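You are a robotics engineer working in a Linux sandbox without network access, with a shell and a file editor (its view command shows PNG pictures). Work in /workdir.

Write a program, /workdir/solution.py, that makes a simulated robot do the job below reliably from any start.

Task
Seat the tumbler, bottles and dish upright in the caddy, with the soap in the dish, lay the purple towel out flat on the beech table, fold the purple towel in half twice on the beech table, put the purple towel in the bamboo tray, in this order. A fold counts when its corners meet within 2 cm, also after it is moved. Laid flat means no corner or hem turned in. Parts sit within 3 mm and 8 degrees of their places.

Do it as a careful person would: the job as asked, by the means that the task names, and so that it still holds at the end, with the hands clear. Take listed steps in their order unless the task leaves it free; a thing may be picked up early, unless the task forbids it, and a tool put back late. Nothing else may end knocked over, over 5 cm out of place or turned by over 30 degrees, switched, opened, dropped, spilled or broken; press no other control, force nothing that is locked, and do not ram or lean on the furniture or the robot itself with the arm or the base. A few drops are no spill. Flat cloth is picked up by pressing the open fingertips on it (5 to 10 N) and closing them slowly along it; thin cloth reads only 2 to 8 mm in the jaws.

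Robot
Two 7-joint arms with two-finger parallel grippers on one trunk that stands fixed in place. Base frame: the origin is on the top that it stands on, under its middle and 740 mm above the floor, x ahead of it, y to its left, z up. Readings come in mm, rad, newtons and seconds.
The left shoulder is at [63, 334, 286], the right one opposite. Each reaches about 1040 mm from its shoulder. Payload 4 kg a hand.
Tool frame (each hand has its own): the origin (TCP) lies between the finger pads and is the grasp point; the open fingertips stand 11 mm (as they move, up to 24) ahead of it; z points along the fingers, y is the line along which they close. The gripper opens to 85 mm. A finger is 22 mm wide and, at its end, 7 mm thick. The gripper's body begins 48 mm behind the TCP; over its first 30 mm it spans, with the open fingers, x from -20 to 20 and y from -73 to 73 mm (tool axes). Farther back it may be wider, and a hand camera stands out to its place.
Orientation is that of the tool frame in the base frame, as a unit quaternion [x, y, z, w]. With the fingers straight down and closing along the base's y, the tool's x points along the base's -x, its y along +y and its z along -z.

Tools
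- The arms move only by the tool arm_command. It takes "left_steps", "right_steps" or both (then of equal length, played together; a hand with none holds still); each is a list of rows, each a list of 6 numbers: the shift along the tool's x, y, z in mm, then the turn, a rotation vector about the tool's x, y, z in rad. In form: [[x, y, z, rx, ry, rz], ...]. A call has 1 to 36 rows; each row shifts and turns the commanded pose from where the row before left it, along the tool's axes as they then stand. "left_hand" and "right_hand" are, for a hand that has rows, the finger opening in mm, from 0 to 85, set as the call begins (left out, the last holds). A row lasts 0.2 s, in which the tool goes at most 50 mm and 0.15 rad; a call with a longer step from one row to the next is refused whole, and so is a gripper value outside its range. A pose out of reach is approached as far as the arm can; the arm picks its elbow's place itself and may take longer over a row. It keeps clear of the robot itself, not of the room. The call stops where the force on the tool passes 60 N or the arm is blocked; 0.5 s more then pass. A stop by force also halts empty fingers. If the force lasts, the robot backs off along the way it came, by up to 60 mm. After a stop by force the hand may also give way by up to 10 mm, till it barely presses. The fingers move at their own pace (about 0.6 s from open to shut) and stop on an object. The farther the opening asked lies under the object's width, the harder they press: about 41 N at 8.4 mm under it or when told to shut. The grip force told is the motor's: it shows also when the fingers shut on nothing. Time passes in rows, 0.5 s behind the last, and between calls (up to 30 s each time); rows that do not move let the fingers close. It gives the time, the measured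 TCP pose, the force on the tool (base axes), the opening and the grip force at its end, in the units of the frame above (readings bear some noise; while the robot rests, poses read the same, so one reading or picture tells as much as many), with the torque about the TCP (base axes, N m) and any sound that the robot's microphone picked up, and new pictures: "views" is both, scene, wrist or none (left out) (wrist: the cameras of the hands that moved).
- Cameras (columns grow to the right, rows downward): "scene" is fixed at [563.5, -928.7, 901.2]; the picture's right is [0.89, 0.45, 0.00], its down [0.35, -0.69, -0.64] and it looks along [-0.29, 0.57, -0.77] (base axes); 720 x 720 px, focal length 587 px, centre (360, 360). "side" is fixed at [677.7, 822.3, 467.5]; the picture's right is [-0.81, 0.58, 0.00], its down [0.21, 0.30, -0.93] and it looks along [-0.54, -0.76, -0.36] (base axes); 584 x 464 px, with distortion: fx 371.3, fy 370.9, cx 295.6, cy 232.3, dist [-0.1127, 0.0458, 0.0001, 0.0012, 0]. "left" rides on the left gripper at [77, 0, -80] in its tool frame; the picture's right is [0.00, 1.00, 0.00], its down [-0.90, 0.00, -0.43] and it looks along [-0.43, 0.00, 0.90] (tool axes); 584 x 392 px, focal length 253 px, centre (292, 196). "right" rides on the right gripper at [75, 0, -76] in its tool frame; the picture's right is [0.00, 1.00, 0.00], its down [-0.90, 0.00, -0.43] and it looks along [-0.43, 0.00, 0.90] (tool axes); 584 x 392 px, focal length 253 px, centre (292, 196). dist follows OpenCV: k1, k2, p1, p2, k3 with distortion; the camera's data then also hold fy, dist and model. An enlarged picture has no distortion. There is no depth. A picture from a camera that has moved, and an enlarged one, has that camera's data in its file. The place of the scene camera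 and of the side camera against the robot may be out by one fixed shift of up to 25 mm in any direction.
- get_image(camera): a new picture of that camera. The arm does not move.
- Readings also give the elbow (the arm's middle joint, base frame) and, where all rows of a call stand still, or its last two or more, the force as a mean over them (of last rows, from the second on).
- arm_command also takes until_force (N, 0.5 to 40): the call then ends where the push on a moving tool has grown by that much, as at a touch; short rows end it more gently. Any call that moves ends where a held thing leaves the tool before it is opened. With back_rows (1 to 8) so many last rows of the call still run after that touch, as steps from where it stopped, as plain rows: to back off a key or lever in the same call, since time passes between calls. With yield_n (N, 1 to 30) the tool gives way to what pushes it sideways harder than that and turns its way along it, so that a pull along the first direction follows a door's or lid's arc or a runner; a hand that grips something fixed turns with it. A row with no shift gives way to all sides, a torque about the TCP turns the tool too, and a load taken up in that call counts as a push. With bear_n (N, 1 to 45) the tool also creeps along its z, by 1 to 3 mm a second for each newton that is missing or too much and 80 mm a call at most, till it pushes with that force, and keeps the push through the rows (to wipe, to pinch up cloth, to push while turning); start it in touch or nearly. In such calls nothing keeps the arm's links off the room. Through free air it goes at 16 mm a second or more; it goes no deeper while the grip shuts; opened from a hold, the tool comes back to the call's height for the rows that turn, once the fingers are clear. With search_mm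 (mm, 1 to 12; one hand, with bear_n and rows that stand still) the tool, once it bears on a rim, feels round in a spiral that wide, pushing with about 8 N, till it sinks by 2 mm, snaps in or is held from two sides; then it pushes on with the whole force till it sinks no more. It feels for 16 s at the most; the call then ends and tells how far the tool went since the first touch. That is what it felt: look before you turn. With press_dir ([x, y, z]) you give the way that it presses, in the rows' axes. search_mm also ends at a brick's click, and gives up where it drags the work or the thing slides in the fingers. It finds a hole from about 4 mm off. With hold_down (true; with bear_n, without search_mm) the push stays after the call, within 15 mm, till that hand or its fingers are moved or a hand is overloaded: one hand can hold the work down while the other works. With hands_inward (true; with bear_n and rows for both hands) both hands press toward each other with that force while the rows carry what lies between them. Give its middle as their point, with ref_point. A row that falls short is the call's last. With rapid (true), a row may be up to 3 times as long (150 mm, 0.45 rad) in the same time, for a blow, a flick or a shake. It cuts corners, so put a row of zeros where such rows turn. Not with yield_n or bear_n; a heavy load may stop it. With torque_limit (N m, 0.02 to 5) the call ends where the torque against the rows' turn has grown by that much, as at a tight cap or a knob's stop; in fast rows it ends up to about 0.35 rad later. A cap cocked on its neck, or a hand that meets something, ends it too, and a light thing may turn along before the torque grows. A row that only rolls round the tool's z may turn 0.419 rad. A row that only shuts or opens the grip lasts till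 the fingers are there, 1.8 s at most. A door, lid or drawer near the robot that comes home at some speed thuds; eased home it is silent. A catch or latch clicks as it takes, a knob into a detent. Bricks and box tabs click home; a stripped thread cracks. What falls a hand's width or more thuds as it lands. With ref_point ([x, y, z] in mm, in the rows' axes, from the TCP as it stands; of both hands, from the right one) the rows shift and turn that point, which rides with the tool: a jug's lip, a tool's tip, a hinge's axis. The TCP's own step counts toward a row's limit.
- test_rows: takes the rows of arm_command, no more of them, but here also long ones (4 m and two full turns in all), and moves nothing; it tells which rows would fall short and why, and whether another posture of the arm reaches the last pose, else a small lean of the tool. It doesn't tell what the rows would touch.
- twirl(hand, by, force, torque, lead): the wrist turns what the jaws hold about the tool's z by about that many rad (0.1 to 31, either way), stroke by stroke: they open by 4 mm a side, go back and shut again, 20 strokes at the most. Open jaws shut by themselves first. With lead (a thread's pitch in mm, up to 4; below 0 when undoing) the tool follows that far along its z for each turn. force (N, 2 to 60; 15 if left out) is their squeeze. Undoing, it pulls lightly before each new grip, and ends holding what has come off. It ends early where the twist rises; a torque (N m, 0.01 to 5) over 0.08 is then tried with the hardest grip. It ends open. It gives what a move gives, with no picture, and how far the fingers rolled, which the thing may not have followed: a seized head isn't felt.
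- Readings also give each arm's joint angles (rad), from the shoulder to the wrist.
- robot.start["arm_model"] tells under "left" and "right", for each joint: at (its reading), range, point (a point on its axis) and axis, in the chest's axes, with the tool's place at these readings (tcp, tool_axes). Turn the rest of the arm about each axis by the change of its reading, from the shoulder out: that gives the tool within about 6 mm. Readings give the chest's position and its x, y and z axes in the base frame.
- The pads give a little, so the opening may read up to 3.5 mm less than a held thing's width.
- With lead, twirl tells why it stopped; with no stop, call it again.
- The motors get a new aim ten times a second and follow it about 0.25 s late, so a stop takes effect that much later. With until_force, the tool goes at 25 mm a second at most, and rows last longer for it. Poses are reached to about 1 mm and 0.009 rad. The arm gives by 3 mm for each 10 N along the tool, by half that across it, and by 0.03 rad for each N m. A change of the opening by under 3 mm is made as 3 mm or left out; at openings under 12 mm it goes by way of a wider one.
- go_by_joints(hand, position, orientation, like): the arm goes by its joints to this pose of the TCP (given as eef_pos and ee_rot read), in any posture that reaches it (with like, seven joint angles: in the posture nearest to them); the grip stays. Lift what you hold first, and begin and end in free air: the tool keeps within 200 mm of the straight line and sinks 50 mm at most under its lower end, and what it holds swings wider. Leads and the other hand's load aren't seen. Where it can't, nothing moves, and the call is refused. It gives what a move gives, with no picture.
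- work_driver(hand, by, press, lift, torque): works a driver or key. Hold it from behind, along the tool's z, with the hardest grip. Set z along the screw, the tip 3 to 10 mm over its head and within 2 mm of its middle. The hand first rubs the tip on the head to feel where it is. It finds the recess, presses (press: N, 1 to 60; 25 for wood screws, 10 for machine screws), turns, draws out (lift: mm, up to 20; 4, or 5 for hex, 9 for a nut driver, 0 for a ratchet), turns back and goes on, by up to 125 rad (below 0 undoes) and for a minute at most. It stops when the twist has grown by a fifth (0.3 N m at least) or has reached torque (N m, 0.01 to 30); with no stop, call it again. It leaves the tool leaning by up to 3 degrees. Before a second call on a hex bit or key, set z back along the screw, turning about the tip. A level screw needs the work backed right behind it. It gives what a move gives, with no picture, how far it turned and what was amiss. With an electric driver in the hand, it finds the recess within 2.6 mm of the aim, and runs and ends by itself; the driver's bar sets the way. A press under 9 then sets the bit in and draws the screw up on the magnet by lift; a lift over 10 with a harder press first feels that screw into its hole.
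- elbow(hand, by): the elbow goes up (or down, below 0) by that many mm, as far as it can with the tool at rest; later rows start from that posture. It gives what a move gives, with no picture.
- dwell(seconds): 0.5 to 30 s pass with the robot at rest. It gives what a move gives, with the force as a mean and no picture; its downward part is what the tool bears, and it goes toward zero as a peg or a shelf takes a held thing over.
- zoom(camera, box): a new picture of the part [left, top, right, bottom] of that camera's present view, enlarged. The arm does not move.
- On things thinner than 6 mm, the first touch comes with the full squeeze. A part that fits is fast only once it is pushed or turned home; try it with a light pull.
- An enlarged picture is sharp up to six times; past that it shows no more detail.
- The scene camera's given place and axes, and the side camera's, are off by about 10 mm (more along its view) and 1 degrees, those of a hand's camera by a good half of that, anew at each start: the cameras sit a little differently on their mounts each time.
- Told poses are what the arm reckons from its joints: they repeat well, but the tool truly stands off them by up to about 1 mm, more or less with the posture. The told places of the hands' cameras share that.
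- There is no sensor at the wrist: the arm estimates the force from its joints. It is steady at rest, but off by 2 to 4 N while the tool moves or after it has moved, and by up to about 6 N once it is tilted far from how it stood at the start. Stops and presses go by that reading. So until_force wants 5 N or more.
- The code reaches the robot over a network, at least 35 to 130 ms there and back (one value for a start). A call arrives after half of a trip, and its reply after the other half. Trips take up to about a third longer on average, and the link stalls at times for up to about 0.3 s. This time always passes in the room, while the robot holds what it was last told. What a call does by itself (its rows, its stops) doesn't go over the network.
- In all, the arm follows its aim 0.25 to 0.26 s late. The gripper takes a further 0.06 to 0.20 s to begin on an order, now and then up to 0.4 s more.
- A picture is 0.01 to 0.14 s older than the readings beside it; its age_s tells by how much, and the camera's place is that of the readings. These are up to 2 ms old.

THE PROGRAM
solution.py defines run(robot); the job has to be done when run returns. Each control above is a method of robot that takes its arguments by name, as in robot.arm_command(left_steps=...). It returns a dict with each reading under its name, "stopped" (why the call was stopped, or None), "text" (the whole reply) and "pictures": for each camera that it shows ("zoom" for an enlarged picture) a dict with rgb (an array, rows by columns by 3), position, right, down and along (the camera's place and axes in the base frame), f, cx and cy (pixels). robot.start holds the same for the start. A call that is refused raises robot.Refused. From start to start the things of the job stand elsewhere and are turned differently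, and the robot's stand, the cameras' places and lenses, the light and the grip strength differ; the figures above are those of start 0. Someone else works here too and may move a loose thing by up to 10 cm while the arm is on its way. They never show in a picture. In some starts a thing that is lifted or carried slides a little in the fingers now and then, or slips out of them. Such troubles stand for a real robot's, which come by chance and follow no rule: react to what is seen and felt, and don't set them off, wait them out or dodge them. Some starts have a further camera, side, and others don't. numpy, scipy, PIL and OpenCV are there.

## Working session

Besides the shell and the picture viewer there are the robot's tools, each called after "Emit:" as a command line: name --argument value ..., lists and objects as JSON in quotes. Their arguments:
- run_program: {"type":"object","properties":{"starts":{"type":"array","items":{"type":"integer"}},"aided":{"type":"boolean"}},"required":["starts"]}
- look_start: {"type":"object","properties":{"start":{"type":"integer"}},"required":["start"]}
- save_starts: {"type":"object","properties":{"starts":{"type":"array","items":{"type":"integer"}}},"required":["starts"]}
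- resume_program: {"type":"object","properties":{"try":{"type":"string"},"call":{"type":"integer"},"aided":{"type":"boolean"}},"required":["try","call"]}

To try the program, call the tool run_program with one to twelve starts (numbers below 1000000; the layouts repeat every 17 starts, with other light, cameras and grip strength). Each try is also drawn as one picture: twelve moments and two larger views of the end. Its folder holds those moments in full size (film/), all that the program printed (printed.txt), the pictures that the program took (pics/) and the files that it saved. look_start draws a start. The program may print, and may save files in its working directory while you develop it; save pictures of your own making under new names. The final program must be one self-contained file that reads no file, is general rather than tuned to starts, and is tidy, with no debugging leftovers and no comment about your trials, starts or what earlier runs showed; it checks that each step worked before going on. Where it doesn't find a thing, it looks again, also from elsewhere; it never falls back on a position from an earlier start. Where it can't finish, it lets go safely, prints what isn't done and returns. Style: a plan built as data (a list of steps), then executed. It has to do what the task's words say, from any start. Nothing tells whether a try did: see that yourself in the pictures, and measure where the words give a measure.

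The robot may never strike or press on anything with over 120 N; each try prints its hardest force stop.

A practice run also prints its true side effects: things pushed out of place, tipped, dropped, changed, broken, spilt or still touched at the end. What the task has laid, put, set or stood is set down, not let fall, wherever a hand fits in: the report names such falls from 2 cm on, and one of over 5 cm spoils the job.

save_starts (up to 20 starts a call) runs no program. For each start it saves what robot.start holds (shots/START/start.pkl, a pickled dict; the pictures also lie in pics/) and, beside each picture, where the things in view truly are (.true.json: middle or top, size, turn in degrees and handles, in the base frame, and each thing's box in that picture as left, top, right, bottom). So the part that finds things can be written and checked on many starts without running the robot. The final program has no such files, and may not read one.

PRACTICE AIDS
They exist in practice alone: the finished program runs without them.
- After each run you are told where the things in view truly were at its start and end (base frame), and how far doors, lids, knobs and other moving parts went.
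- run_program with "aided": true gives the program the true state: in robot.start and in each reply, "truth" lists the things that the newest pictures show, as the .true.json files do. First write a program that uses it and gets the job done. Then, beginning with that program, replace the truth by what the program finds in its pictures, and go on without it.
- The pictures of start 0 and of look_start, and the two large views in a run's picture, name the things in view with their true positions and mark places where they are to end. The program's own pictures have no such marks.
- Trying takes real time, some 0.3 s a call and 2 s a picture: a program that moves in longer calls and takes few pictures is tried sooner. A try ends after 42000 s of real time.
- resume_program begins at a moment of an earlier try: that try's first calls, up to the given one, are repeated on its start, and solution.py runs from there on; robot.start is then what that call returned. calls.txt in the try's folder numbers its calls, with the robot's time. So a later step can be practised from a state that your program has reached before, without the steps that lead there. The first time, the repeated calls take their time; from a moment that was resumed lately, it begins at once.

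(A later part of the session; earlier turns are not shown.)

```bash
cd /workdir && cat /tmp/t1.py; echo ------; cat dev/ld.py; echo ------; cat dev/fake.py; echo ------; cat dev/dbg.py; echo -----; cat dev/x13.py; ls /tmp/dry
```

```text
exec(open('/workdir/dev/ld.py').read())
import time,json
class A: obstacles=TRUNK_SHAPE
for k in range(17):
    T=[t for t in json.load(open(glob.glob(f'shots/{k}/pics/*scene.true.json')[0]))['things'] if t['name'].split()[-1] in KINDS]
    th=[true_thing(t) for t in T]; w=CaddyWork(A()); w.caddy=th[0]; w.parts=th[1:]
    for i,p in enumerate(w.parts):
        if p.tilt>50:   # cap direction: either
            if len(sys.argv)>1: R=turn((0,0,180))@p.axes; w.parts[i]=Thing(p.kind,p.middle-41*R[:,2],R)
    out=[]; t0=time.time()
    for kind in w.order():
        seats=[s for s in w.seats() if s.kind is kind and not any(sits_in(p,s) for p in w.parts)]
        loose=[p for p in w.parts if p.kind is kind and not any(sits_in(p,s) for s in w.seats())]
        for p in sorted(loose,key=lambda p:(p.tilt<50,-p.position[1])):
            tr=w.plan(p,seats)
            if tr: break
            out.append('skip')
        if not tr: out.append(kind.name[:3].upper()+' NONE'); continue
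        out.append(f"{kind.name[:3]}{'L'*int(p.tilt>50)} c{tr.cost:.0f} l{length(tr.pick.lean):.0f}/{length(tr.place.lean):.0f} h{tr.height}")
        w.parts=[q for q in w.parts if q is not p]+[tr.seat]
    print(k,' | '.join(out),round(time.time()-t0,1))
------
# loads the library parts and saved pictures for offline work
import pickle,glob,sys,os,numpy as np,cv2
exec(''.join(open('/workdir/dev/'+f).read() for f in ('p1_core.py','p2a_see.py','p2_caddy.py','p3_towel.py') if os.path.exists('/workdir/dev/'+f)))
np.set_printoptions(precision=1,suppress=True,linewidth=200)
def load(f,fix=None):
    d=pickle.load(open(f,'rb')); h=d.get('camera') or {'r':'right','l':'left'}[os.path.basename(f)[0]]
    if h in HANDS: v=View(d,Rotation.from_quat(d['last'][h+'_ee_rot']).as_matrix(),np.zeros(6) if fix is None else d['fix'][h] if fix is True else fix)
    else: v=View(d,np.eye(3),np.zeros(6))
    if 'colour' in d and h in HANDS: v.table_colour=d['colour'][h]
    v.d=d; v.hand=h; v.truth=d.get('truth') or d['last'].get('truth') or []
    return v
def towel(v): return next((np.array(t['own_corners']) for t in v.truth if 'own_corners' in t),None)

KINDS={'caddy':CADDY,'tumbler':TUMBLER,'bottle':BOTTLE,'dish':DISH,'soap':SOAP}
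def err(p,truth):
    T=[t for t in truth if t['name'].split()[-1]==p.kind.name]
    if not T: return 'no truth'
    t=min(T,key=lambda t:length(t['centre']-p.middle)); e=p.middle-t['centre']
    s=f"{p.kind.name[:4]} e({e[0]:.1f},{e[1]:.1f},{e[2]:.1f}) tilt {p.tilt:.1f}/{t['tilt']}"
    if p.kind.size[0]!=p.kind.size[1]: s+=f" yaw {wrap(2*(bearing(p.axes[:,1])-t['yaw']))/2:.1f}"
    return s
def draw(v,things):
    im=v.rgb.copy()
    for p in things:
        for pc in p.kind.pieces:
            pts,n,found,ok=find_edges(v,p,pc,2)
            for q,o in zip(v.pixel(p.place(pts)),ok): cv2.circle(im,tuple(np.int32(q*16)),12,(0,255,0) if o else (255,0,0),-1,16,4)
    return im
def true_thing(t):
    k=KINDS[t['name'].split()[-1]]; R=turn((0,0,t['yaw']+90))
    if t['tilt']==90: R=turn((0,0,t['yaw']+90))@turn((0,90,0))
    return Thing(k,np.array(t['centre'])-k.size[2]/2*R[:,2],R)
------
# kinematic dry run: python dev/fake.py start  (pictures are synthetic: a flat towel) - catches plain bugs
import traceback,pickle,sys,json,glob,numpy as np
from scipy.spatial.transform import Rotation as Rot
import os, solution as S; VERB=os.environ.get('V')
class Robot:
    class Refused(Exception): pass
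    def __init__(s,k):
        s.start=pickle.load(open(f'/workdir/shots/{k}/start.pkl','rb')); s.st={k:v for k,v in s.start.items()}
        s.start['truth']=json.load(open(glob.glob(f'/workdir/shots/{k}/pics/*scene.true.json')[0]))['things']; s.st['truth']=s.start['truth']
    def fk(s,h,q):
        a=s.start['arm_model'][h]; R=np.eye(3); t=np.zeros(3); P=[];A=[]
        for k in range(7):
            p=R@a['point'][k]+t; ax=R@a['axis'][k]; ax/=np.linalg.norm(ax); P.append(p); A.append(ax)
            Q=Rot.from_rotvec(ax*(q[k]-a['at'][k])).as_matrix(); R=Q@R; t=Q@(t-p)+p
        c=np.array(s.start['chest position'])
        return R@a['tcp']+t+c, R@np.array(a['tool_axes']).T, np.array(P)+c, np.array(A)
    def ik(s,h,q,p,R,n=5,pull=.05):
        lo,hi=np.array(s.start['arm_model'][h]['range']).T
        for it in range(n):
            x,M,P,A=s.fk(h,q); e=np.r_[(p-x)/300,Rot.from_matrix(R@M.T).as_rotvec()]
            J=np.vstack([np.cross(A,x-P).T/300,A.T]); Ji=J.T@np.linalg.inv(J@J.T+1e-4*np.eye(6))
            g=np.zeros(7); g[2]=-pull*q[2]; g+=0.3*(np.maximum(lo+.15-q,0)-np.maximum(q-hi+.15,0))
            q=np.clip(q+np.clip(Ji@e+(np.eye(7)-Ji@J)@g,-.3,.3),lo,hi)
        x,M,P,A=s.fk(h,q); return q,np.linalg.norm(p-x)+300*np.linalg.norm(Rot.from_matrix(R@M.T).as_rotvec()),P[3]
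    def arm_command(s,**k):
        for h in('left','right'):
            if h+'_steps' in k:
                rows=np.array(k[h+'_steps']); assert 1<=len(rows)<=36
                assert np.linalg.norm(rows[:,:3],axis=1).max()<=50.01 and np.linalg.norm(rows[:,3:],axis=1).max()<=0.15
                p=np.array(s.st[h+'_eef_pos']); R=Rot.from_quat(s.st[h+'_ee_rot']); q=np.array(s.st[h+'_joint angles']); worst=(0,); back=(0,)
                for r in rows:
                    p=p+R.apply(r[:3]); R=R*Rot.from_rotvec(r[3:]); q,e,el=s.ik(h,q,p,R.as_matrix(),3)
                    worst=max(worst,(round(e),p.round().tolist(),np.degrees(q).round().astype(int).tolist())); back=min(back,(round(el[0]),p.round().tolist()))
                who=[f.name for f in traceback.extract_stack()[:-1] if f.name not in('call','move','carry','T','<lambda>','<module>')][-2:]
                if VERB: print('   ',h[0],who,p.round(),np.degrees(q).round(),S.pose_of(p,R.as_matrix())[1:])
                if worst[0]>12: print('  LIMIT',h,worst,who)
                if back[0]<-120: print('  ELBOW',h,back,who)
                s.st[h+'_eef_pos']=p.tolist(); s.st[h+'_ee_rot']=R.as_quat().tolist(); s.st[h+'_joint angles']=q.tolist(); s.st[h+'_elbow']=el.tolist()
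                if h+'_hand' in k: s.st[h+'_opening']=max(k[h+'_hand'],5)
        s.st['time']+=1; return dict(s.st,stopped=None,text='')
    def elbow(s,hand,by):
        q,e,el=s.ik(hand,np.array(s.st[hand+'_joint angles']),np.array(s.st[hand+'_eef_pos']),Rot.from_quat(s.st[hand+'_ee_rot']).as_matrix(),25,.4)
        s.st[hand+'_joint angles']=q.tolist(); s.st[hand+'_elbow']=el.tolist(); return dict(s.st,stopped=None)
    def go_by_joints(s,hand,position,orientation,like): s.st[hand+'_eef_pos']=position; s.st[hand+'_ee_rot']=orientation; s.st[hand+'_joint angles']=s.ik(hand,np.array(like),np.array(position),Rot.from_quat(orientation).as_matrix(),40)[0].tolist(); return dict(s.st,stopped=None)
    def get_image(s,camera):
        p=dict(s.start['pictures'][camera])
        if camera in('left','right'):
            R0=Rot.from_quat(s.start[camera+'_ee_rot']); R=Rot.from_quat(s.st[camera+'_ee_rot'])*R0.inv()
            p['position']=R.apply(np.array(p['position'])-s.start[camera+'_eef_pos'])+s.st[camera+'_eef_pos']
            for a in('right','down','along'): p[a]=R.apply(p[a])
            v,u=np.mgrid[:392,:584]+.5; d=p['along']+((u-p['cx'])/p['f'])[...,None]*p['right']+((v-p['cy'])/p['f'])[...,None]*p['down']
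            q=p['position']+d*(-p['position'][2]/np.minimum(d[...,2],-.01))[...,None]
            u=S.direction(s.turn); m=(abs((q[...,:2]-s.mid)@u)<s.size[0]/2)&(abs((q[...,:2]-s.mid)@S.across(u))<s.size[1]/2)
            if abs(Rot.from_quat(s.st[camera+'_ee_rot']).as_matrix()[2,2])<.3:
                o=np.array(s.st[('left' if camera=='right' else 'right')+'_eef_pos']); t=(o[1]-p['position'][1])/d[...,1]; q=p['position']+d*t[...,None]
                m=(t>0)&(abs(q[...,0]-o[0])<np.minimum(q[...,2]-(o[2]-540),80))&(q[...,2]<o[2])
            p['rgb']=np.where(m[...,None],np.uint8([120,70,160]),np.uint8([200,180,140]))
        return dict(s.st,pictures={camera:p},stopped=None)
    size=(500,300); turn=0; mid=(310,-70)
------

# ======== development overlay
import sys, time, pickle, traceback
np.set_printoptions(precision=1, suppress=True, linewidth=200)
LOG = open('log.txt', 'w'); T0 = time.time(); COUNT = [0]
def log(*a): print(*a, file=LOG, flush=True)
def truth(arms, name): return [t for t in arms.state.get('truth') or [] if name in t['name']]
def own(arms):
    t = [t for t in truth(arms, 'towel') if 'own_corners' in t]
    return (np.array(t[0]['own_corners']).astype(int).tolist(), t[0]['lies_open']) if t else ''
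def callers():
    f = sys._getframe(2); out = []
    while f and f.f_code.co_name != 'run':
        if f.f_code.co_name not in ('move', 'call', 'grip', 'view', 'carry', '<dictcomp>', '<listcomp>', '<lambda>'): out.append(f.f_code.co_name)
        f = f.f_back
    return out[::-1]
_call = Arms.call
def call(self, name, **k):
    r = _call(self, name, **k); COUNT[0] += 1; who = callers(); self.tag = f"{COUNT[0]:03d}_" + '_'.join(who[-2:])
    if name in ('get_image', 'zoom'):
        p = list(r['pictures'].values())[0]
        pickle.dump(dict(p, camera=k['camera'], fix={h: l.fix for h, l in self.lenses.items()}, colour=self.table_colour, truth=r.get('truth'), last={k: v for k, v in self.state.items() if k not in ('pictures', 'arm_model')}), open(self.tag + '.pkl', 'wb'))
        cv2.imwrite(self.tag + '.png', p['rgb'][:, :, ::-1]); log(self.tag, 'PIC', k['camera'])
    else:
        hs = [h for h in HANDS if h + '_steps' in k or k.get('hand') == h]
        log(self.tag, f"t{r['time']:.0f}", *[f"{h[0].upper()}{self.position(h).round().astype(int).tolist()}w{self.opening(h):.1f}F{length(self.force(h)):.0f}" for h in hs],
            str(own(self)).replace(' ', '') if SHOW_TOWEL[0] else '', ('STOP ' + r['stopped'][:90]) if r.get('stopped') else '', r.get('sound') or '')
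    return r
Arms.call = call
SHOW_TOWEL = [True]
def box(c, s, yaw): return np.array(c[:2]) + np.array([[i * s[0] / 2, j * s[1] / 2] for i in (-1, 1) for j in (-1, 1)]) @ turn([0, 0, yaw])[:2, :2].T
def true_lane(arms):
    c, r = truth(arms, 'caddy')[0], truth(arms, 'tray')[0]
    return box(c['centre'], c['size'], c['yaw'])[:, 1].max(), box(r['top'], (200, 300), r['yaw'])[:, 1].min(), r
-----

def cam_pose(arms, hand, target, dist, tilt, az, yaw=None):
    """camera at dist from target, `tilt` off vertical, standing on the side `az`."""
    off = np.array([75., 0, -76]); c = np.array(target, float) + dist * np.r_[np.sin(np.radians(tilt)) * direction(az), np.cos(np.radians(tilt))]
    yaw = az + 180; lean = max(tilt - 30, -10) * direction(yaw)
    return Pose(c - tool_axes(yaw, lean) @ off, yaw, lean)
def shot(arms, target, size, name):
    v = View(arms.robot.start['pictures'][RIGHT], np.eye(3), np.zeros(6)); R = arms.axes(RIGHT)
    R0 = Rotation.from_quat(arms.robot.start['right_ee_rot']).as_matrix(); fix = arms.camera_fix[RIGHT]
    v.origin = arms.position(RIGHT) + R @ (R0.T @ (v.told_origin - arms.robot.start['right_eef_pos']) + fix[:3]); v.axes = R @ R0.T @ v.told_axes
    c = v.pixel(np.array(target, float)); h = max(33, v.focal * size / 2 / length(v.origin - target)); w = h * 584 / 392
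    c = np.clip(c, (w, h), (584 - w, 392 - h)); log(name, c, h)
    arms.view(RIGHT, [c[0] - w, c[1] - h, c[0] + w, c[1] + h])
def run(robot):
    arms = Arms(robot); SHOW_TOWEL[0] = False
    try:
        for h in HANDS: arms.unfold(h)
        arms.calibrate({RIGHT: np.array([350, -480, 380.]), LEFT: np.array([380, 60, 380.])}); log('FIX', {h: f.round(2).tolist() for h, f in arms.camera_fix.items()})
        arms.move({LEFT: arms.reachable(LEFT, (400, 300, 330), 180)})
        T = [t for t in robot.start['truth'] if 'tilt' in t]; cd = T[0]; u = np.r_[direction(cd['yaw'] + 90), 0]; c = np.array(cd['centre'])
        jobs = [(c - 94 * u, 90, 'seat'), (c + 10 * u + 10 * UP, 100, 'rings'), (c + 105 * u + 10 * UP, 90, 'big')] + [(np.array(t['centre']), 110, t['name']) for t in T[1:7]]
        for target, size, name in jobs:
            for dist, tilt, az in ((260, 8, 0), (300, 62, -70 if name in ('seat', 'rings', 'big') else -30)):
                for daz in (0, -20, 20, -40, 40, -60):
                    p = cam_pose(arms, RIGHT, target, dist, tilt, az + daz)
                    if reach_margin(RIGHT, p.position, p.axes) > -20 and hand_shape(p.position, p.axes)[:, 2].min() > 125: break
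                else: log('skip', name, tilt); continue
                try: arms.move({RIGHT: p}, rest=1); shot(arms, target, size, name)
                except Trouble as t: log('T', t)
    except Exception as t:
        log('TROUBLE', traceback.format_exc()); print('failed', str(t)[:80])
002_T_calibrate.pkl
002_T_calibrate.png
003_T_calibrate.pkl
003_T_calibrate.png
005_T_calibrate.pkl
005_T_calibrate.png
006_T_calibrate.pkl
006_T_calibrate.png
008_T_calibrate.pkl
008_T_calibrate.png
009_T_calibrate.pkl
009_T_calibrate.png
011_T_calibrate.pkl
011_T_calibrate.png
012_T_calibrate.pkl
012_T_calibrate.png
014_T_survey.pkl
014_T_survey.png
020_take_tip_sight.pkl
020_take_tip_sight.png
021_take_tip_sight.pkl
021_take_tip_sight.png
023_take_tip_sight.pkl
023_take_tip_sight.png
024_take_tip_sight.pkl
024_take_tip_sight.png
025_take_tip_sight.pkl
025_take_tip_sight.png
026_take_tip_sight.pkl
026_take_tip_sight.png
032_take_tip_sight.pkl
032_take_tip_sight.png
033_take_tip_sight.pkl
033_take_tip_sight.png
035_take_tip_sight.pkl
035_take_tip_sight.png
036_take_tip_sight.pkl
036_take_tip_sight.png
037_take_tip_sight.pkl
037_take_tip_sight.png
038_take_tip_sight.pkl
038_take_tip_sight.png
046_<module>_survey.pkl
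046_<module>_survey.png
047_<module>_survey.pkl
047_<module>_survey.png
047_lbe_lay_by_ear.pkl
047_lbe_lay_by_ear.png
048_<module>_survey.pkl
048_<module>_survey.png
048_lbe_lay_by_ear.pkl
048_lbe_lay_by_ear.png
056_<module>_survey.pkl
056_<module>_survey.png
057_<module>_survey.pkl
057_<module>_survey.png
066_<module>_survey.pkl
066_<module>_survey.png
074_survey_survey.pkl
074_survey_survey.png
075_<module>_survey.pkl
075_<module>_survey.png
076_<module>_survey.pkl
076_<module>_survey.png
082_<module>_survey.pkl
082_<module>_survey.png
083_survey_survey.pkl
083_survey_survey.png
084_survey_survey.pkl
084_survey_survey.png
086_survey_survey.pkl
086_survey_survey.png
091_survey_survey.pkl
091_survey_survey.png
092_survey_survey.pkl
092_survey_survey.png
093_survey_survey.pkl
093_survey_survey.png
094_survey_survey.pkl
094_survey_survey.png
097_survey_survey.pkl
097_survey_survey.png
098_T_calibrate.pkl
098_T_calibrate.png
099_T_calibrate.pkl
099_T_calibrate.png
1004_<module>_survey.pkl
1004_<module>_survey.png
100_survey_survey.pkl
100_survey_survey.png
101_T_calibrate.pkl
101_T_calibrate.png
101_survey_survey.pkl
101_survey_survey.png
102_T_calibrate.pkl
102_T_calibrate.png
103_T_calibrate.pkl
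103_T_calibrate.png
103_survey_survey.pkl
103_survey_survey.png
1041_survey_survey.pkl
1041_survey_survey.png
104_T_calibrate.pkl
104_T_calibrate.png
104_survey_survey.pkl
104_survey_survey.png
1050_survey_survey.pkl
1050_survey_survey.png
1056_T_calibrate.pkl
1056_T_calibrate.png
1057_T_calibrate.pkl
1057_T_calibrate.png
< truncated lines 294-645 >
...ng
176_survey_survey.pkl
176_survey_survey.png
178_<module>_survey.pkl
178_<module>_survey.png
178_survey_survey.pkl
178_survey_survey.png
180_survey_survey.pkl
180_survey_survey.png
183_survey_survey.pkl
183_survey_survey.png
184_T_calibrate.pkl
184_T_calibrate.png
185_T_calibrate.pkl
185_T_calibrate.png
185_survey_survey.pkl
185_survey_survey.png
186_<module>_survey.pkl
186_<module>_survey.png
186_T_calibrate.pkl
186_T_calibrate.png
187_T_calibrate.pkl
187_T_calibrate.png
187_survey_survey.pkl
187_survey_survey.png
188_T_calibrate.pkl
188_T_calibrate.png
189_T_calibrate.pkl
189_T_calibrate.png
189_survey_survey.pkl
189_survey_survey.png
190_T_calibrate.pkl
190_T_calibrate.png
191_T_calibrate.pkl
191_T_calibrate.png
192_T_calibrate.pkl
192_T_calibrate.png
192_survey_survey.pkl
192_survey_survey.png
193_<module>_survey.pkl
193_<module>_survey.png
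193_T_calibrate.pkl
193_T_calibrate.png
194_T_calibrate.pkl
194_T_calibrate.png
194_survey_survey.pkl
194_survey_survey.png
195_T_calibrate.pkl
195_T_calibrate.png
196_T_calibrate.pkl
196_T_calibrate.png
196_T_survey.pkl
196_T_survey.png
196_survey_survey.pkl
196_survey_survey.png
197_T_calibrate.pkl
197_T_calibrate.png
198_T_calibrate.pkl
198_T_calibrate.png
198_T_survey.pkl
198_T_survey.png
199_T_calibrate.pkl
199_T_calibrate.png
200_<module>_survey.pkl
200_<module>_survey.png
200_T_calibrate.pkl
200_T_calibrate.png
201_T_calibrate.pkl
201_T_calibrate.png
201_survey_survey.pkl
201_survey_survey.png
202_T_calibrate.pkl
202_T_calibrate.png
202_take_tip_sight.pkl
202_take_tip_sight.png
203_<module>_survey.pkl
203_<module>_survey.png
203_T_calibrate.pkl
203_T_calibrate.png
203_survey_survey.pkl
203_survey_survey.png
204_T_calibrate.pkl
204_T_calibrate.png
204_take_tip_sight.pkl
204_take_tip_sight.png
205_T_calibrate.pkl
205_T_calibrate.png
205_take_tip_sight.pkl
205_take_tip_sight.png
206_T_calibrate.pkl
206_T_calibrate.png
206_T_survey.pkl
206_T_survey.png
206_survey_survey.pkl
206_survey_survey.png
207_T_calibrate.pkl
207_T_calibrate.png
207_T_survey.pkl
207_T_survey.png
207_take_tip_sight.pkl
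207_take_tip_sight.png
208_T_calibrate.pkl
208_T_calibrate.png
208_T_survey.pkl
208_T_survey.png
209_T_calibrate.pkl
209_T_calibrate.png
209_take_tip_sight.pkl
209_take_tip_sight.png
210_T_calibrate.pkl
210_T_calibrate.png
210_T_survey.pkl
210_T_survey.png
211_T_calibrate.pkl
211_T_calibrate.png
211_survey_survey.pkl
211_survey_survey.png
212_T_calibrate.pkl
212_T_calibrate.png
212_T_survey.pkl
212_T_survey.png
212_take_tip_sight.pkl
212_take_tip_sight.png
213_survey_survey.pkl
213_survey_survey.png
213_take_tip_sight.pkl
213_take_tip_sight.png
214_T_calibrate.pkl
214_T_calibrate.png
214_take_tip_sight.pkl
214_take_tip_sight.png
215_T_calibrate.pkl
215_T_calibrate.png
215_survey_survey.pkl
215_survey_survey.png
215_take_tip_sight.pkl
215_take_tip_sight.png
216_survey_survey.pkl
216_survey_survey.png
216_take_tip_sight.pkl
216_take_tip_sight.png
217_T_survey.pkl
217_T_survey.png
217_take_tip_sight.pkl
217_take_tip_sight.png
218_T_calibrate.pkl
218_T_calibrate.png
218_take_tip_sight.pkl
218_take_tip_sight.png
219_T_calibrate.pkl
219_T_calibrate.png
219_take_tip_sight.pkl
219_take_tip_sight.png
221_T_calibrate.pkl
221_T_calibrate.png
221_survey_survey.pkl
221_survey_survey.png
221_take_tip_sight.pkl
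221_take_tip_sight.png
222_T_calibrate.pkl
222_T_calibrate.png
223_survey_survey.pkl
223_survey_survey.png
223_take_tip_sight.pkl
223_take_tip_sight.png
224_T_calibrate.pkl
224_T_calibrate.png
224_take_tip_sight.pkl
224_take_tip_sight.png
225_T_calibrate.pkl
225_T_calibrate.png
225_survey_survey.pkl
225_survey_survey.png
226_T_calibrate.pkl
226_T_calibrate.png
226_take_tip_sight.pkl
226_take_tip_sight.png
227_T_calibrate.pkl
227_T_calibrate.png
227_take_tip_sight.pkl
227_take_tip_sight.png
228_T_calibrate.pkl
228_T_calibrate.png
228_take_tip_sight.pkl
228_take_tip_sight.png
229_<module>_survey.pkl
229_<module>_survey.png
229_T_calibrate.pkl
229_T_calibrate.png
229_take_tip_sight.pkl
229_take_tip_sight.png
230_T_survey.pkl
230_T_survey.png
230_take_tip_sight.pkl
230_take_tip_sight.png
231_<module>_survey.pkl
231_<module>_survey.png
231_T_calibrate.pkl
231_T_calibrate.png
231_survey_survey.pkl
231_survey_survey.png
231_take_tip_sight.pkl
231_take_tip_sight.png
232_T_calibrate.pkl
232_T_calibrate.png
233_take_tip_sight.pkl
233_take_tip_sight.png
234_T_calibrate.pkl
234_T_calibrate.png
235_T_calibrate.pkl
235_T_calibrate.png
235_survey_survey.pkl
235_survey_survey.png
235_take_tip_sight.pkl
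235_take_tip_sight.png
237_T_calibrate.pkl
237_T_calibrate.png
237_T_survey.pkl
237_T_survey.png
237_take_tip_sight.pkl
237_take_tip_sight.png
238_T_calibrate.pkl
238_T_calibrate.png
238_take_tip_sight.pkl
238_take_tip_sight.png
239_<module>_survey.pkl
239_<module>_survey.png
240_<module>_survey.pkl
240_<module>_survey.png
240_T_calibrate.pkl
240_T_calibrate.png
240_take_tip_sight.pkl
240_take_tip_sight.png
241_<module>_survey.pkl
241_<module>_survey.png
241_T_calibrate.pkl
241_T_calibrate.png
241_survey_survey.pkl
241_survey_survey.png
242_take_tip_sight.pkl
242_take_tip_sight.png
243_<module>_survey.pkl
243_<module>_survey.png
243_T_calibrate.pkl
243_T_calibrate.png
244_T_calibrate.pkl
244_T_calibrate.png
244_take_tip_sight.pkl
244_take_tip_sight.png
245_<module>_survey.pkl
245_<module>_survey.png
246_T_calibrate.pkl
246_T_calibrate.png
247_T_calibrate.pkl
247_T_calibrate.png
247_take_tip_sight.pkl
247_take_tip_sight.png
249_T_calibrate.pkl
249_T_calibrate.png
249_T_survey.pkl
249_T_survey.png
249_take_tip_sight.pkl
249_take_tip_sight.png
250_<module>_survey.pkl
250_<module>_survey.png
250_T_calibrate.pkl
250_T_calibrate.png
252_T_calibrate.pkl
252_T_calibrate.png
252_take_tip_sight.pkl
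252_take_tip_sight.png
253_T_calibrate.pkl
253_T_calibrate.png
254_take_tip_sight.pkl
254_take_tip_sight.png
255_T_survey.pkl
255_T_survey.png
256_take_tip_sight.pkl
256_take_tip_sight.png
259_take_tip_sight.pkl
259_take_tip_sight.png
261_take_tip_sight.pkl
261_take_tip_sight.png
262_take_tip_sight.pkl
262_take_tip_sight.png
264_<module>_survey.pkl
264_<module>_survey.png
265_take_tip_sight.pkl
265_take_tip_sight.png
266_survey_survey.pkl
266_survey_survey.png
267_take_tip_sight.pkl
267_take_tip_sight.png
268_survey_survey.pkl
268_survey_survey.png
268_take_tip_sight.pkl
268_take_tip_sight.png
271_lbe_lay_by_ear.pkl
271_lbe_lay_by_ear.png
271_take_tip_sight.pkl
271_take_tip_sight.png
273_take_tip_sight.pkl
273_take_tip_sight.png
274_take_tip_sight.pkl
274_take_tip_sight.png
275_survey_survey.pkl
275_survey_survey.png
276_survey_survey.pkl
276_survey_survey.png
277_survey_survey.pkl
277_survey_survey.png
277_take_tip_sight.pkl
277_take_tip_sight.png
278_survey_survey.pkl
278_survey_survey.png
279_take_tip_sight.pkl
279_take_tip_sight.png
280_<module>_survey.pkl
280_<module>_survey.png
280_survey_survey.pkl
280_survey_survey.png
283_lbe_lay_by_ear.pkl
283_lbe_lay_by_ear.png
283_survey_survey.pkl
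283_survey_survey.png
285_survey_survey.pkl
285_survey_survey.png
286_survey_survey.pkl
286_survey_survey.png
287_survey_survey.pkl
287_survey_survey.png
289_<module>_survey.pkl
289_<module>_survey.png
289_survey_survey.pkl
289_survey_survey.png
292_<module>_survey.pkl
292_<module>_survey.png
292_T_calibrate.pkl
292_T_calibrate.png
292_survey_survey.pkl
292_survey_survey.png
293_T_calibrate.pkl
293_T_calibrate.png
295_T_calibrate.pkl
295_T_calibrate.png
296_T_calibrate.pkl
296_T_calibrate.png
296_survey_survey.pkl
296_survey_survey.png
298_<module>_survey.pkl
298_<module>_survey.png
298_T_calibrate.pkl
298_T_calibrate.png
298_survey_survey.pkl
298_survey_survey.png
299_<module>_survey.pkl
299_<module>_survey.png
299_T_calibrate.pkl
299_T_calibrate.png
301_T_calibrate.pkl
301_T_calibrate.png
302_T_calibrate.pkl
302_T_calibrate.png
304_T_survey.pkl
304_T_survey.png
305_survey_survey.pkl
305_survey_survey.png
310_take_tip_sight.pkl
310_take_tip_sight.png
313_survey_survey.pkl
313_survey_survey.png
313_take_tip_sight.pkl
313_take_tip_sight.png
315_take_tip_sight.pkl
315_take_tip_sight.png
317_survey_survey.pkl
317_survey_survey.png
318_<module>_survey.pkl
318_<module>_survey.png
323_survey_survey.pkl
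323_survey_survey.png
323_take_tip_sight.pkl
323_take_tip_sight.png
324_<module>_survey.pkl
324_<module>_survey.png
326_take_tip_sight.pkl
326_take_tip_sight.png
327_survey_survey.pkl
327_survey_survey.png
328_take_tip_sight.pkl
328_take_tip_sight.png
333_survey_survey.pkl
333_survey_survey.png
337_<module>_survey.pkl
337_<module>_survey.png
337_survey_survey.pkl
337_survey_survey.png
342_survey_survey.pkl
342_survey_survey.png
343_survey_survey.pkl
343_survey_survey.png
352_survey_survey.pkl
352_survey_survey.png
353_survey_survey.pkl
353_survey_survey.png
355_T_calibrate.pkl
355_T_calibrate.png
356_T_calibrate.pkl
356_T_calibrate.png
358_T_calibrate.pkl
358_T_calibrate.png
359_T_calibrate.pkl
359_T_calibrate.png
361_T_calibrate.pkl
361_T_calibrate.png
362_T_calibrate.pkl
362_T_calibrate.png
362_survey_survey.pkl
362_survey_survey.png
364_T_calibrate.pkl
364_T_calibrate.png
365_T_calibrate.pkl
365_T_calibrate.png
367_T_survey.pkl
367_T_survey.png
374_survey_survey.pkl
374_survey_survey.png
374_take_tip_sight.pkl
374_take_tip_sight.png
377_take_tip_sight.pkl
377_take_tip_sight.png
379_take_tip_sight.pkl
379_take_tip_sight.png
383_survey_survey.pkl
383_survey_survey.png
386_take_tip_sight.pkl
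386_take_tip_sight.png
389_take_tip_sight.pkl
389_take_tip_sight.png
391_take_tip_sight.pkl
391_take_tip_sight.png
392_T_calibrate.pkl
392_T_calibrate.png
393_T_calibrate.pkl
393_T_calibrate.png
395_T_calibrate.pkl
395_T_calibrate.png
396_T_calibrate.pkl
396_T_calibrate.png
398_T_calibrate.pkl
398_T_calibrate.png
399_T_calibrate.pkl
399_T_calibrate.png
401_T_calibrate.pkl
401_T_calibrate.png
401_lbe_lay_by_ear.pkl
401_lbe_lay_by_ear.png
402_T_calibrate.pkl
402_T_calibrate.png
404_T_survey.pkl
404_T_survey.png
410_<module>_survey.pkl
410_<module>_survey.png
410_take_tip_sight.pkl
410_take_tip_sight.png
413_take_tip_sight.pkl
413_take_tip_sight.png
415_take_tip_sight.pkl
415_take_tip_sight.png
422_take_tip_sight.pkl
422_take_tip_sight.png
425_take_tip_sight.pkl
425_take_tip_sight.png
427_take_tip_sight.pkl
427_take_tip_sight.png
436_<module>_survey.pkl
436_<module>_survey.png
437_<module>_survey.pkl
437_<module>_survey.png
451_survey_survey.pkl
451_survey_survey.png
458_survey_survey.pkl
458_survey_survey.png
461_survey_survey.pkl
461_survey_survey.png
467_survey_survey.pkl
467_survey_survey.png
471_survey_survey.pkl
471_survey_survey.png
475_T_calibrate.pkl
475_T_calibrate.png
476_T_calibrate.pkl
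476_T_calibrate.png
478_T_calibrate.pkl
478_T_calibrate.png
479_T_calibrate.pkl
479_T_calibrate.png
481_T_calibrate.pkl
481_T_calibrate.png
482_T_calibrate.pkl
482_T_calibrate.png
484_T_calibrate.pkl
484_T_calibrate.png
485_T_calibrate.pkl
485_T_calibrate.png
487_T_survey.pkl
487_T_survey.png
493_take_tip_sight.pkl
493_take_tip_sight.png
496_take_tip_sight.pkl
496_take_tip_sight.png
498_take_tip_sight.pkl
498_take_tip_sight.png
505_take_tip_sight.pkl
505_take_tip_sight.png
508_take_tip_sight.pkl
508_take_tip_sight.png
510_take_tip_sight.pkl
510_take_tip_sight.png
519_<module>_survey.pkl
519_<module>_survey.png
556_survey_survey.pkl
556_survey_survey.png
565_survey_survey.pkl
565_survey_survey.png
571_T_calibrate.pkl
571_T_calibrate.png
572_T_calibrate.pkl
572_T_calibrate.png
574_T_calibrate.pkl
574_T_calibrate.png
575_T_calibrate.pkl
575_T_calibrate.png
577_T_calibrate.pkl
577_T_calibrate.png
578_T_calibrate.pkl
578_T_calibrate.png
580_T_calibrate.pkl
580_T_calibrate.png
581_T_calibrate.pkl
581_T_calibrate.png
583_T_survey.pkl
583_T_survey.png
589_take_tip_sight.pkl
589_take_tip_sight.png
592_take_tip_sight.pkl
592_take_tip_sight.png
594_take_tip_sight.pkl
594_take_tip_sight.png
601_take_tip_sight.pkl
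601_take_tip_sight.png
604_take_tip_sight.pkl
604_take_tip_sight.png
606_take_tip_sight.pkl
606_take_tip_sight.png
615_<module>_survey.pkl
615_<module>_survey.png
652_survey_survey.pkl
652_survey_survey.png
661_survey_survey.pkl
661_survey_survey.png
667_T_calibrate.pkl
667_T_calibrate.png
668_T_calibrate.pkl
668_T_calibrate.png
670_T_calibrate.pkl
670_T_calibrate.png
671_T_calibrate.pkl
671_T_calibrate.png
673_T_calibrate.pkl
673_T_calibrate.png
674_T_calibrate.pkl
674_T_calibrate.png
676_T_calibrate.pkl
676_T_calibrate.png
677_T_calibrate.pkl
677_T_calibrate.png
679_T_survey.pkl
679_T_survey.png
685_take_tip_sight.pkl
685_take_tip_sight.png
688_take_tip_sight.pkl
688_take_tip_sight.png
690_take_tip_sight.pkl
690_take_tip_sight.png
697_take_tip_sight.pkl
697_take_tip_sight.png
700_take_tip_sight.pkl
700_take_tip_sight.png
702_take_tip_sight.pkl
702_take_tip_sight.png
711_<module>_survey.pkl
711_<module>_survey.png
748_survey_survey.pkl
748_survey_survey.png
757_survey_survey.pkl
757_survey_survey.png
763_T_calibrate.pkl
763_T_calibrate.png
764_T_calibrate.pkl
764_T_calibrate.png
766_T_calibrate.pkl
766_T_calibrate.png
767_T_calibrate.pkl
767_T_calibrate.png
769_T_calibrate.pkl
769_T_calibrate.png
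770_T_calibrate.pkl
770_T_calibrate.png
772_T_calibrate.pkl
772_T_calibrate.png
773_T_calibrate.pkl
773_T_calibrate.png
775_T_survey.pkl
775_T_survey.png
781_take_tip_sight.pkl
781_take_tip_sight.png
784_take_tip_sight.pkl
784_take_tip_sight.png
786_take_tip_sight.pkl
786_take_tip_sight.png
793_take_tip_sight.pkl
793_take_tip_sight.png
796_take_tip_sight.pkl
796_take_tip_sight.png
798_take_tip_sight.pkl
798_take_tip_sight.png
807_<module>_survey.pkl
807_<module>_survey.png
844_survey_survey.pkl
844_survey_survey.png
853_survey_survey.pkl
853_survey_survey.png
861_T_calibrate.pkl
861_T_calibrate.png
862_T_calibrate.pkl
862_T_calibrate.png
864_T_calibrate.pkl
864_T_calibrate.png
865_T_calibrate.pkl
865_T_calibrate.png
867_T_calibrate.pkl
867_T_calibrate.png
868_T_calibrate.pkl
868_T_calibrate.png
870_T_calibrate.pkl
870_T_calibrate.png
871_T_calibrate.pkl
871_T_calibrate.png
873_T_survey.pkl
873_T_survey.png
879_take_tip_sight.pkl
879_take_tip_sight.png
882_take_tip_sight.pkl
882_take_tip_sight.png
884_take_tip_sight.pkl
884_take_tip_sight.png
892_take_tip_sight.pkl
892_take_tip_sight.png
895_take_tip_sight.pkl
895_take_tip_sight.png
897_take_tip_sight.pkl
897_take_tip_sight.png
906_<module>_survey.pkl
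906_<module>_survey.png
943_survey_survey.pkl
943_survey_survey.png
952_survey_survey.pkl
952_survey_survey.png
958_T_calibrate.pkl
958_T_calibrate.png
959_T_calibrate.pkl
959_T_calibrate.png
961_T_calibrate.pkl
961_T_calibrate.png
962_T_calibrate.pkl
962_T_calibrate.png
964_T_calibrate.pkl
964_T_calibrate.png
965_T_calibrate.pkl
965_T_calibrate.png
967_T_calibrate.pkl
967_T_calibrate.png
968_T_calibrate.pkl
968_T_calibrate.png
970_T_survey.pkl
970_T_survey.png
976_take_tip_sight.pkl
976_take_tip_sight.png
979_take_tip_sight.pkl
979_take_tip_sight.png
981_take_tip_sight.pkl
981_take_tip_sight.png
989_take_tip_sight.pkl
989_take_tip_sight.png
992_take_tip_sight.pkl
992_take_tip_sight.png
994_take_tip_sight.pkl
994_take_tip_sight.png
a.txt
b.txt
log.txt
t1.py
```

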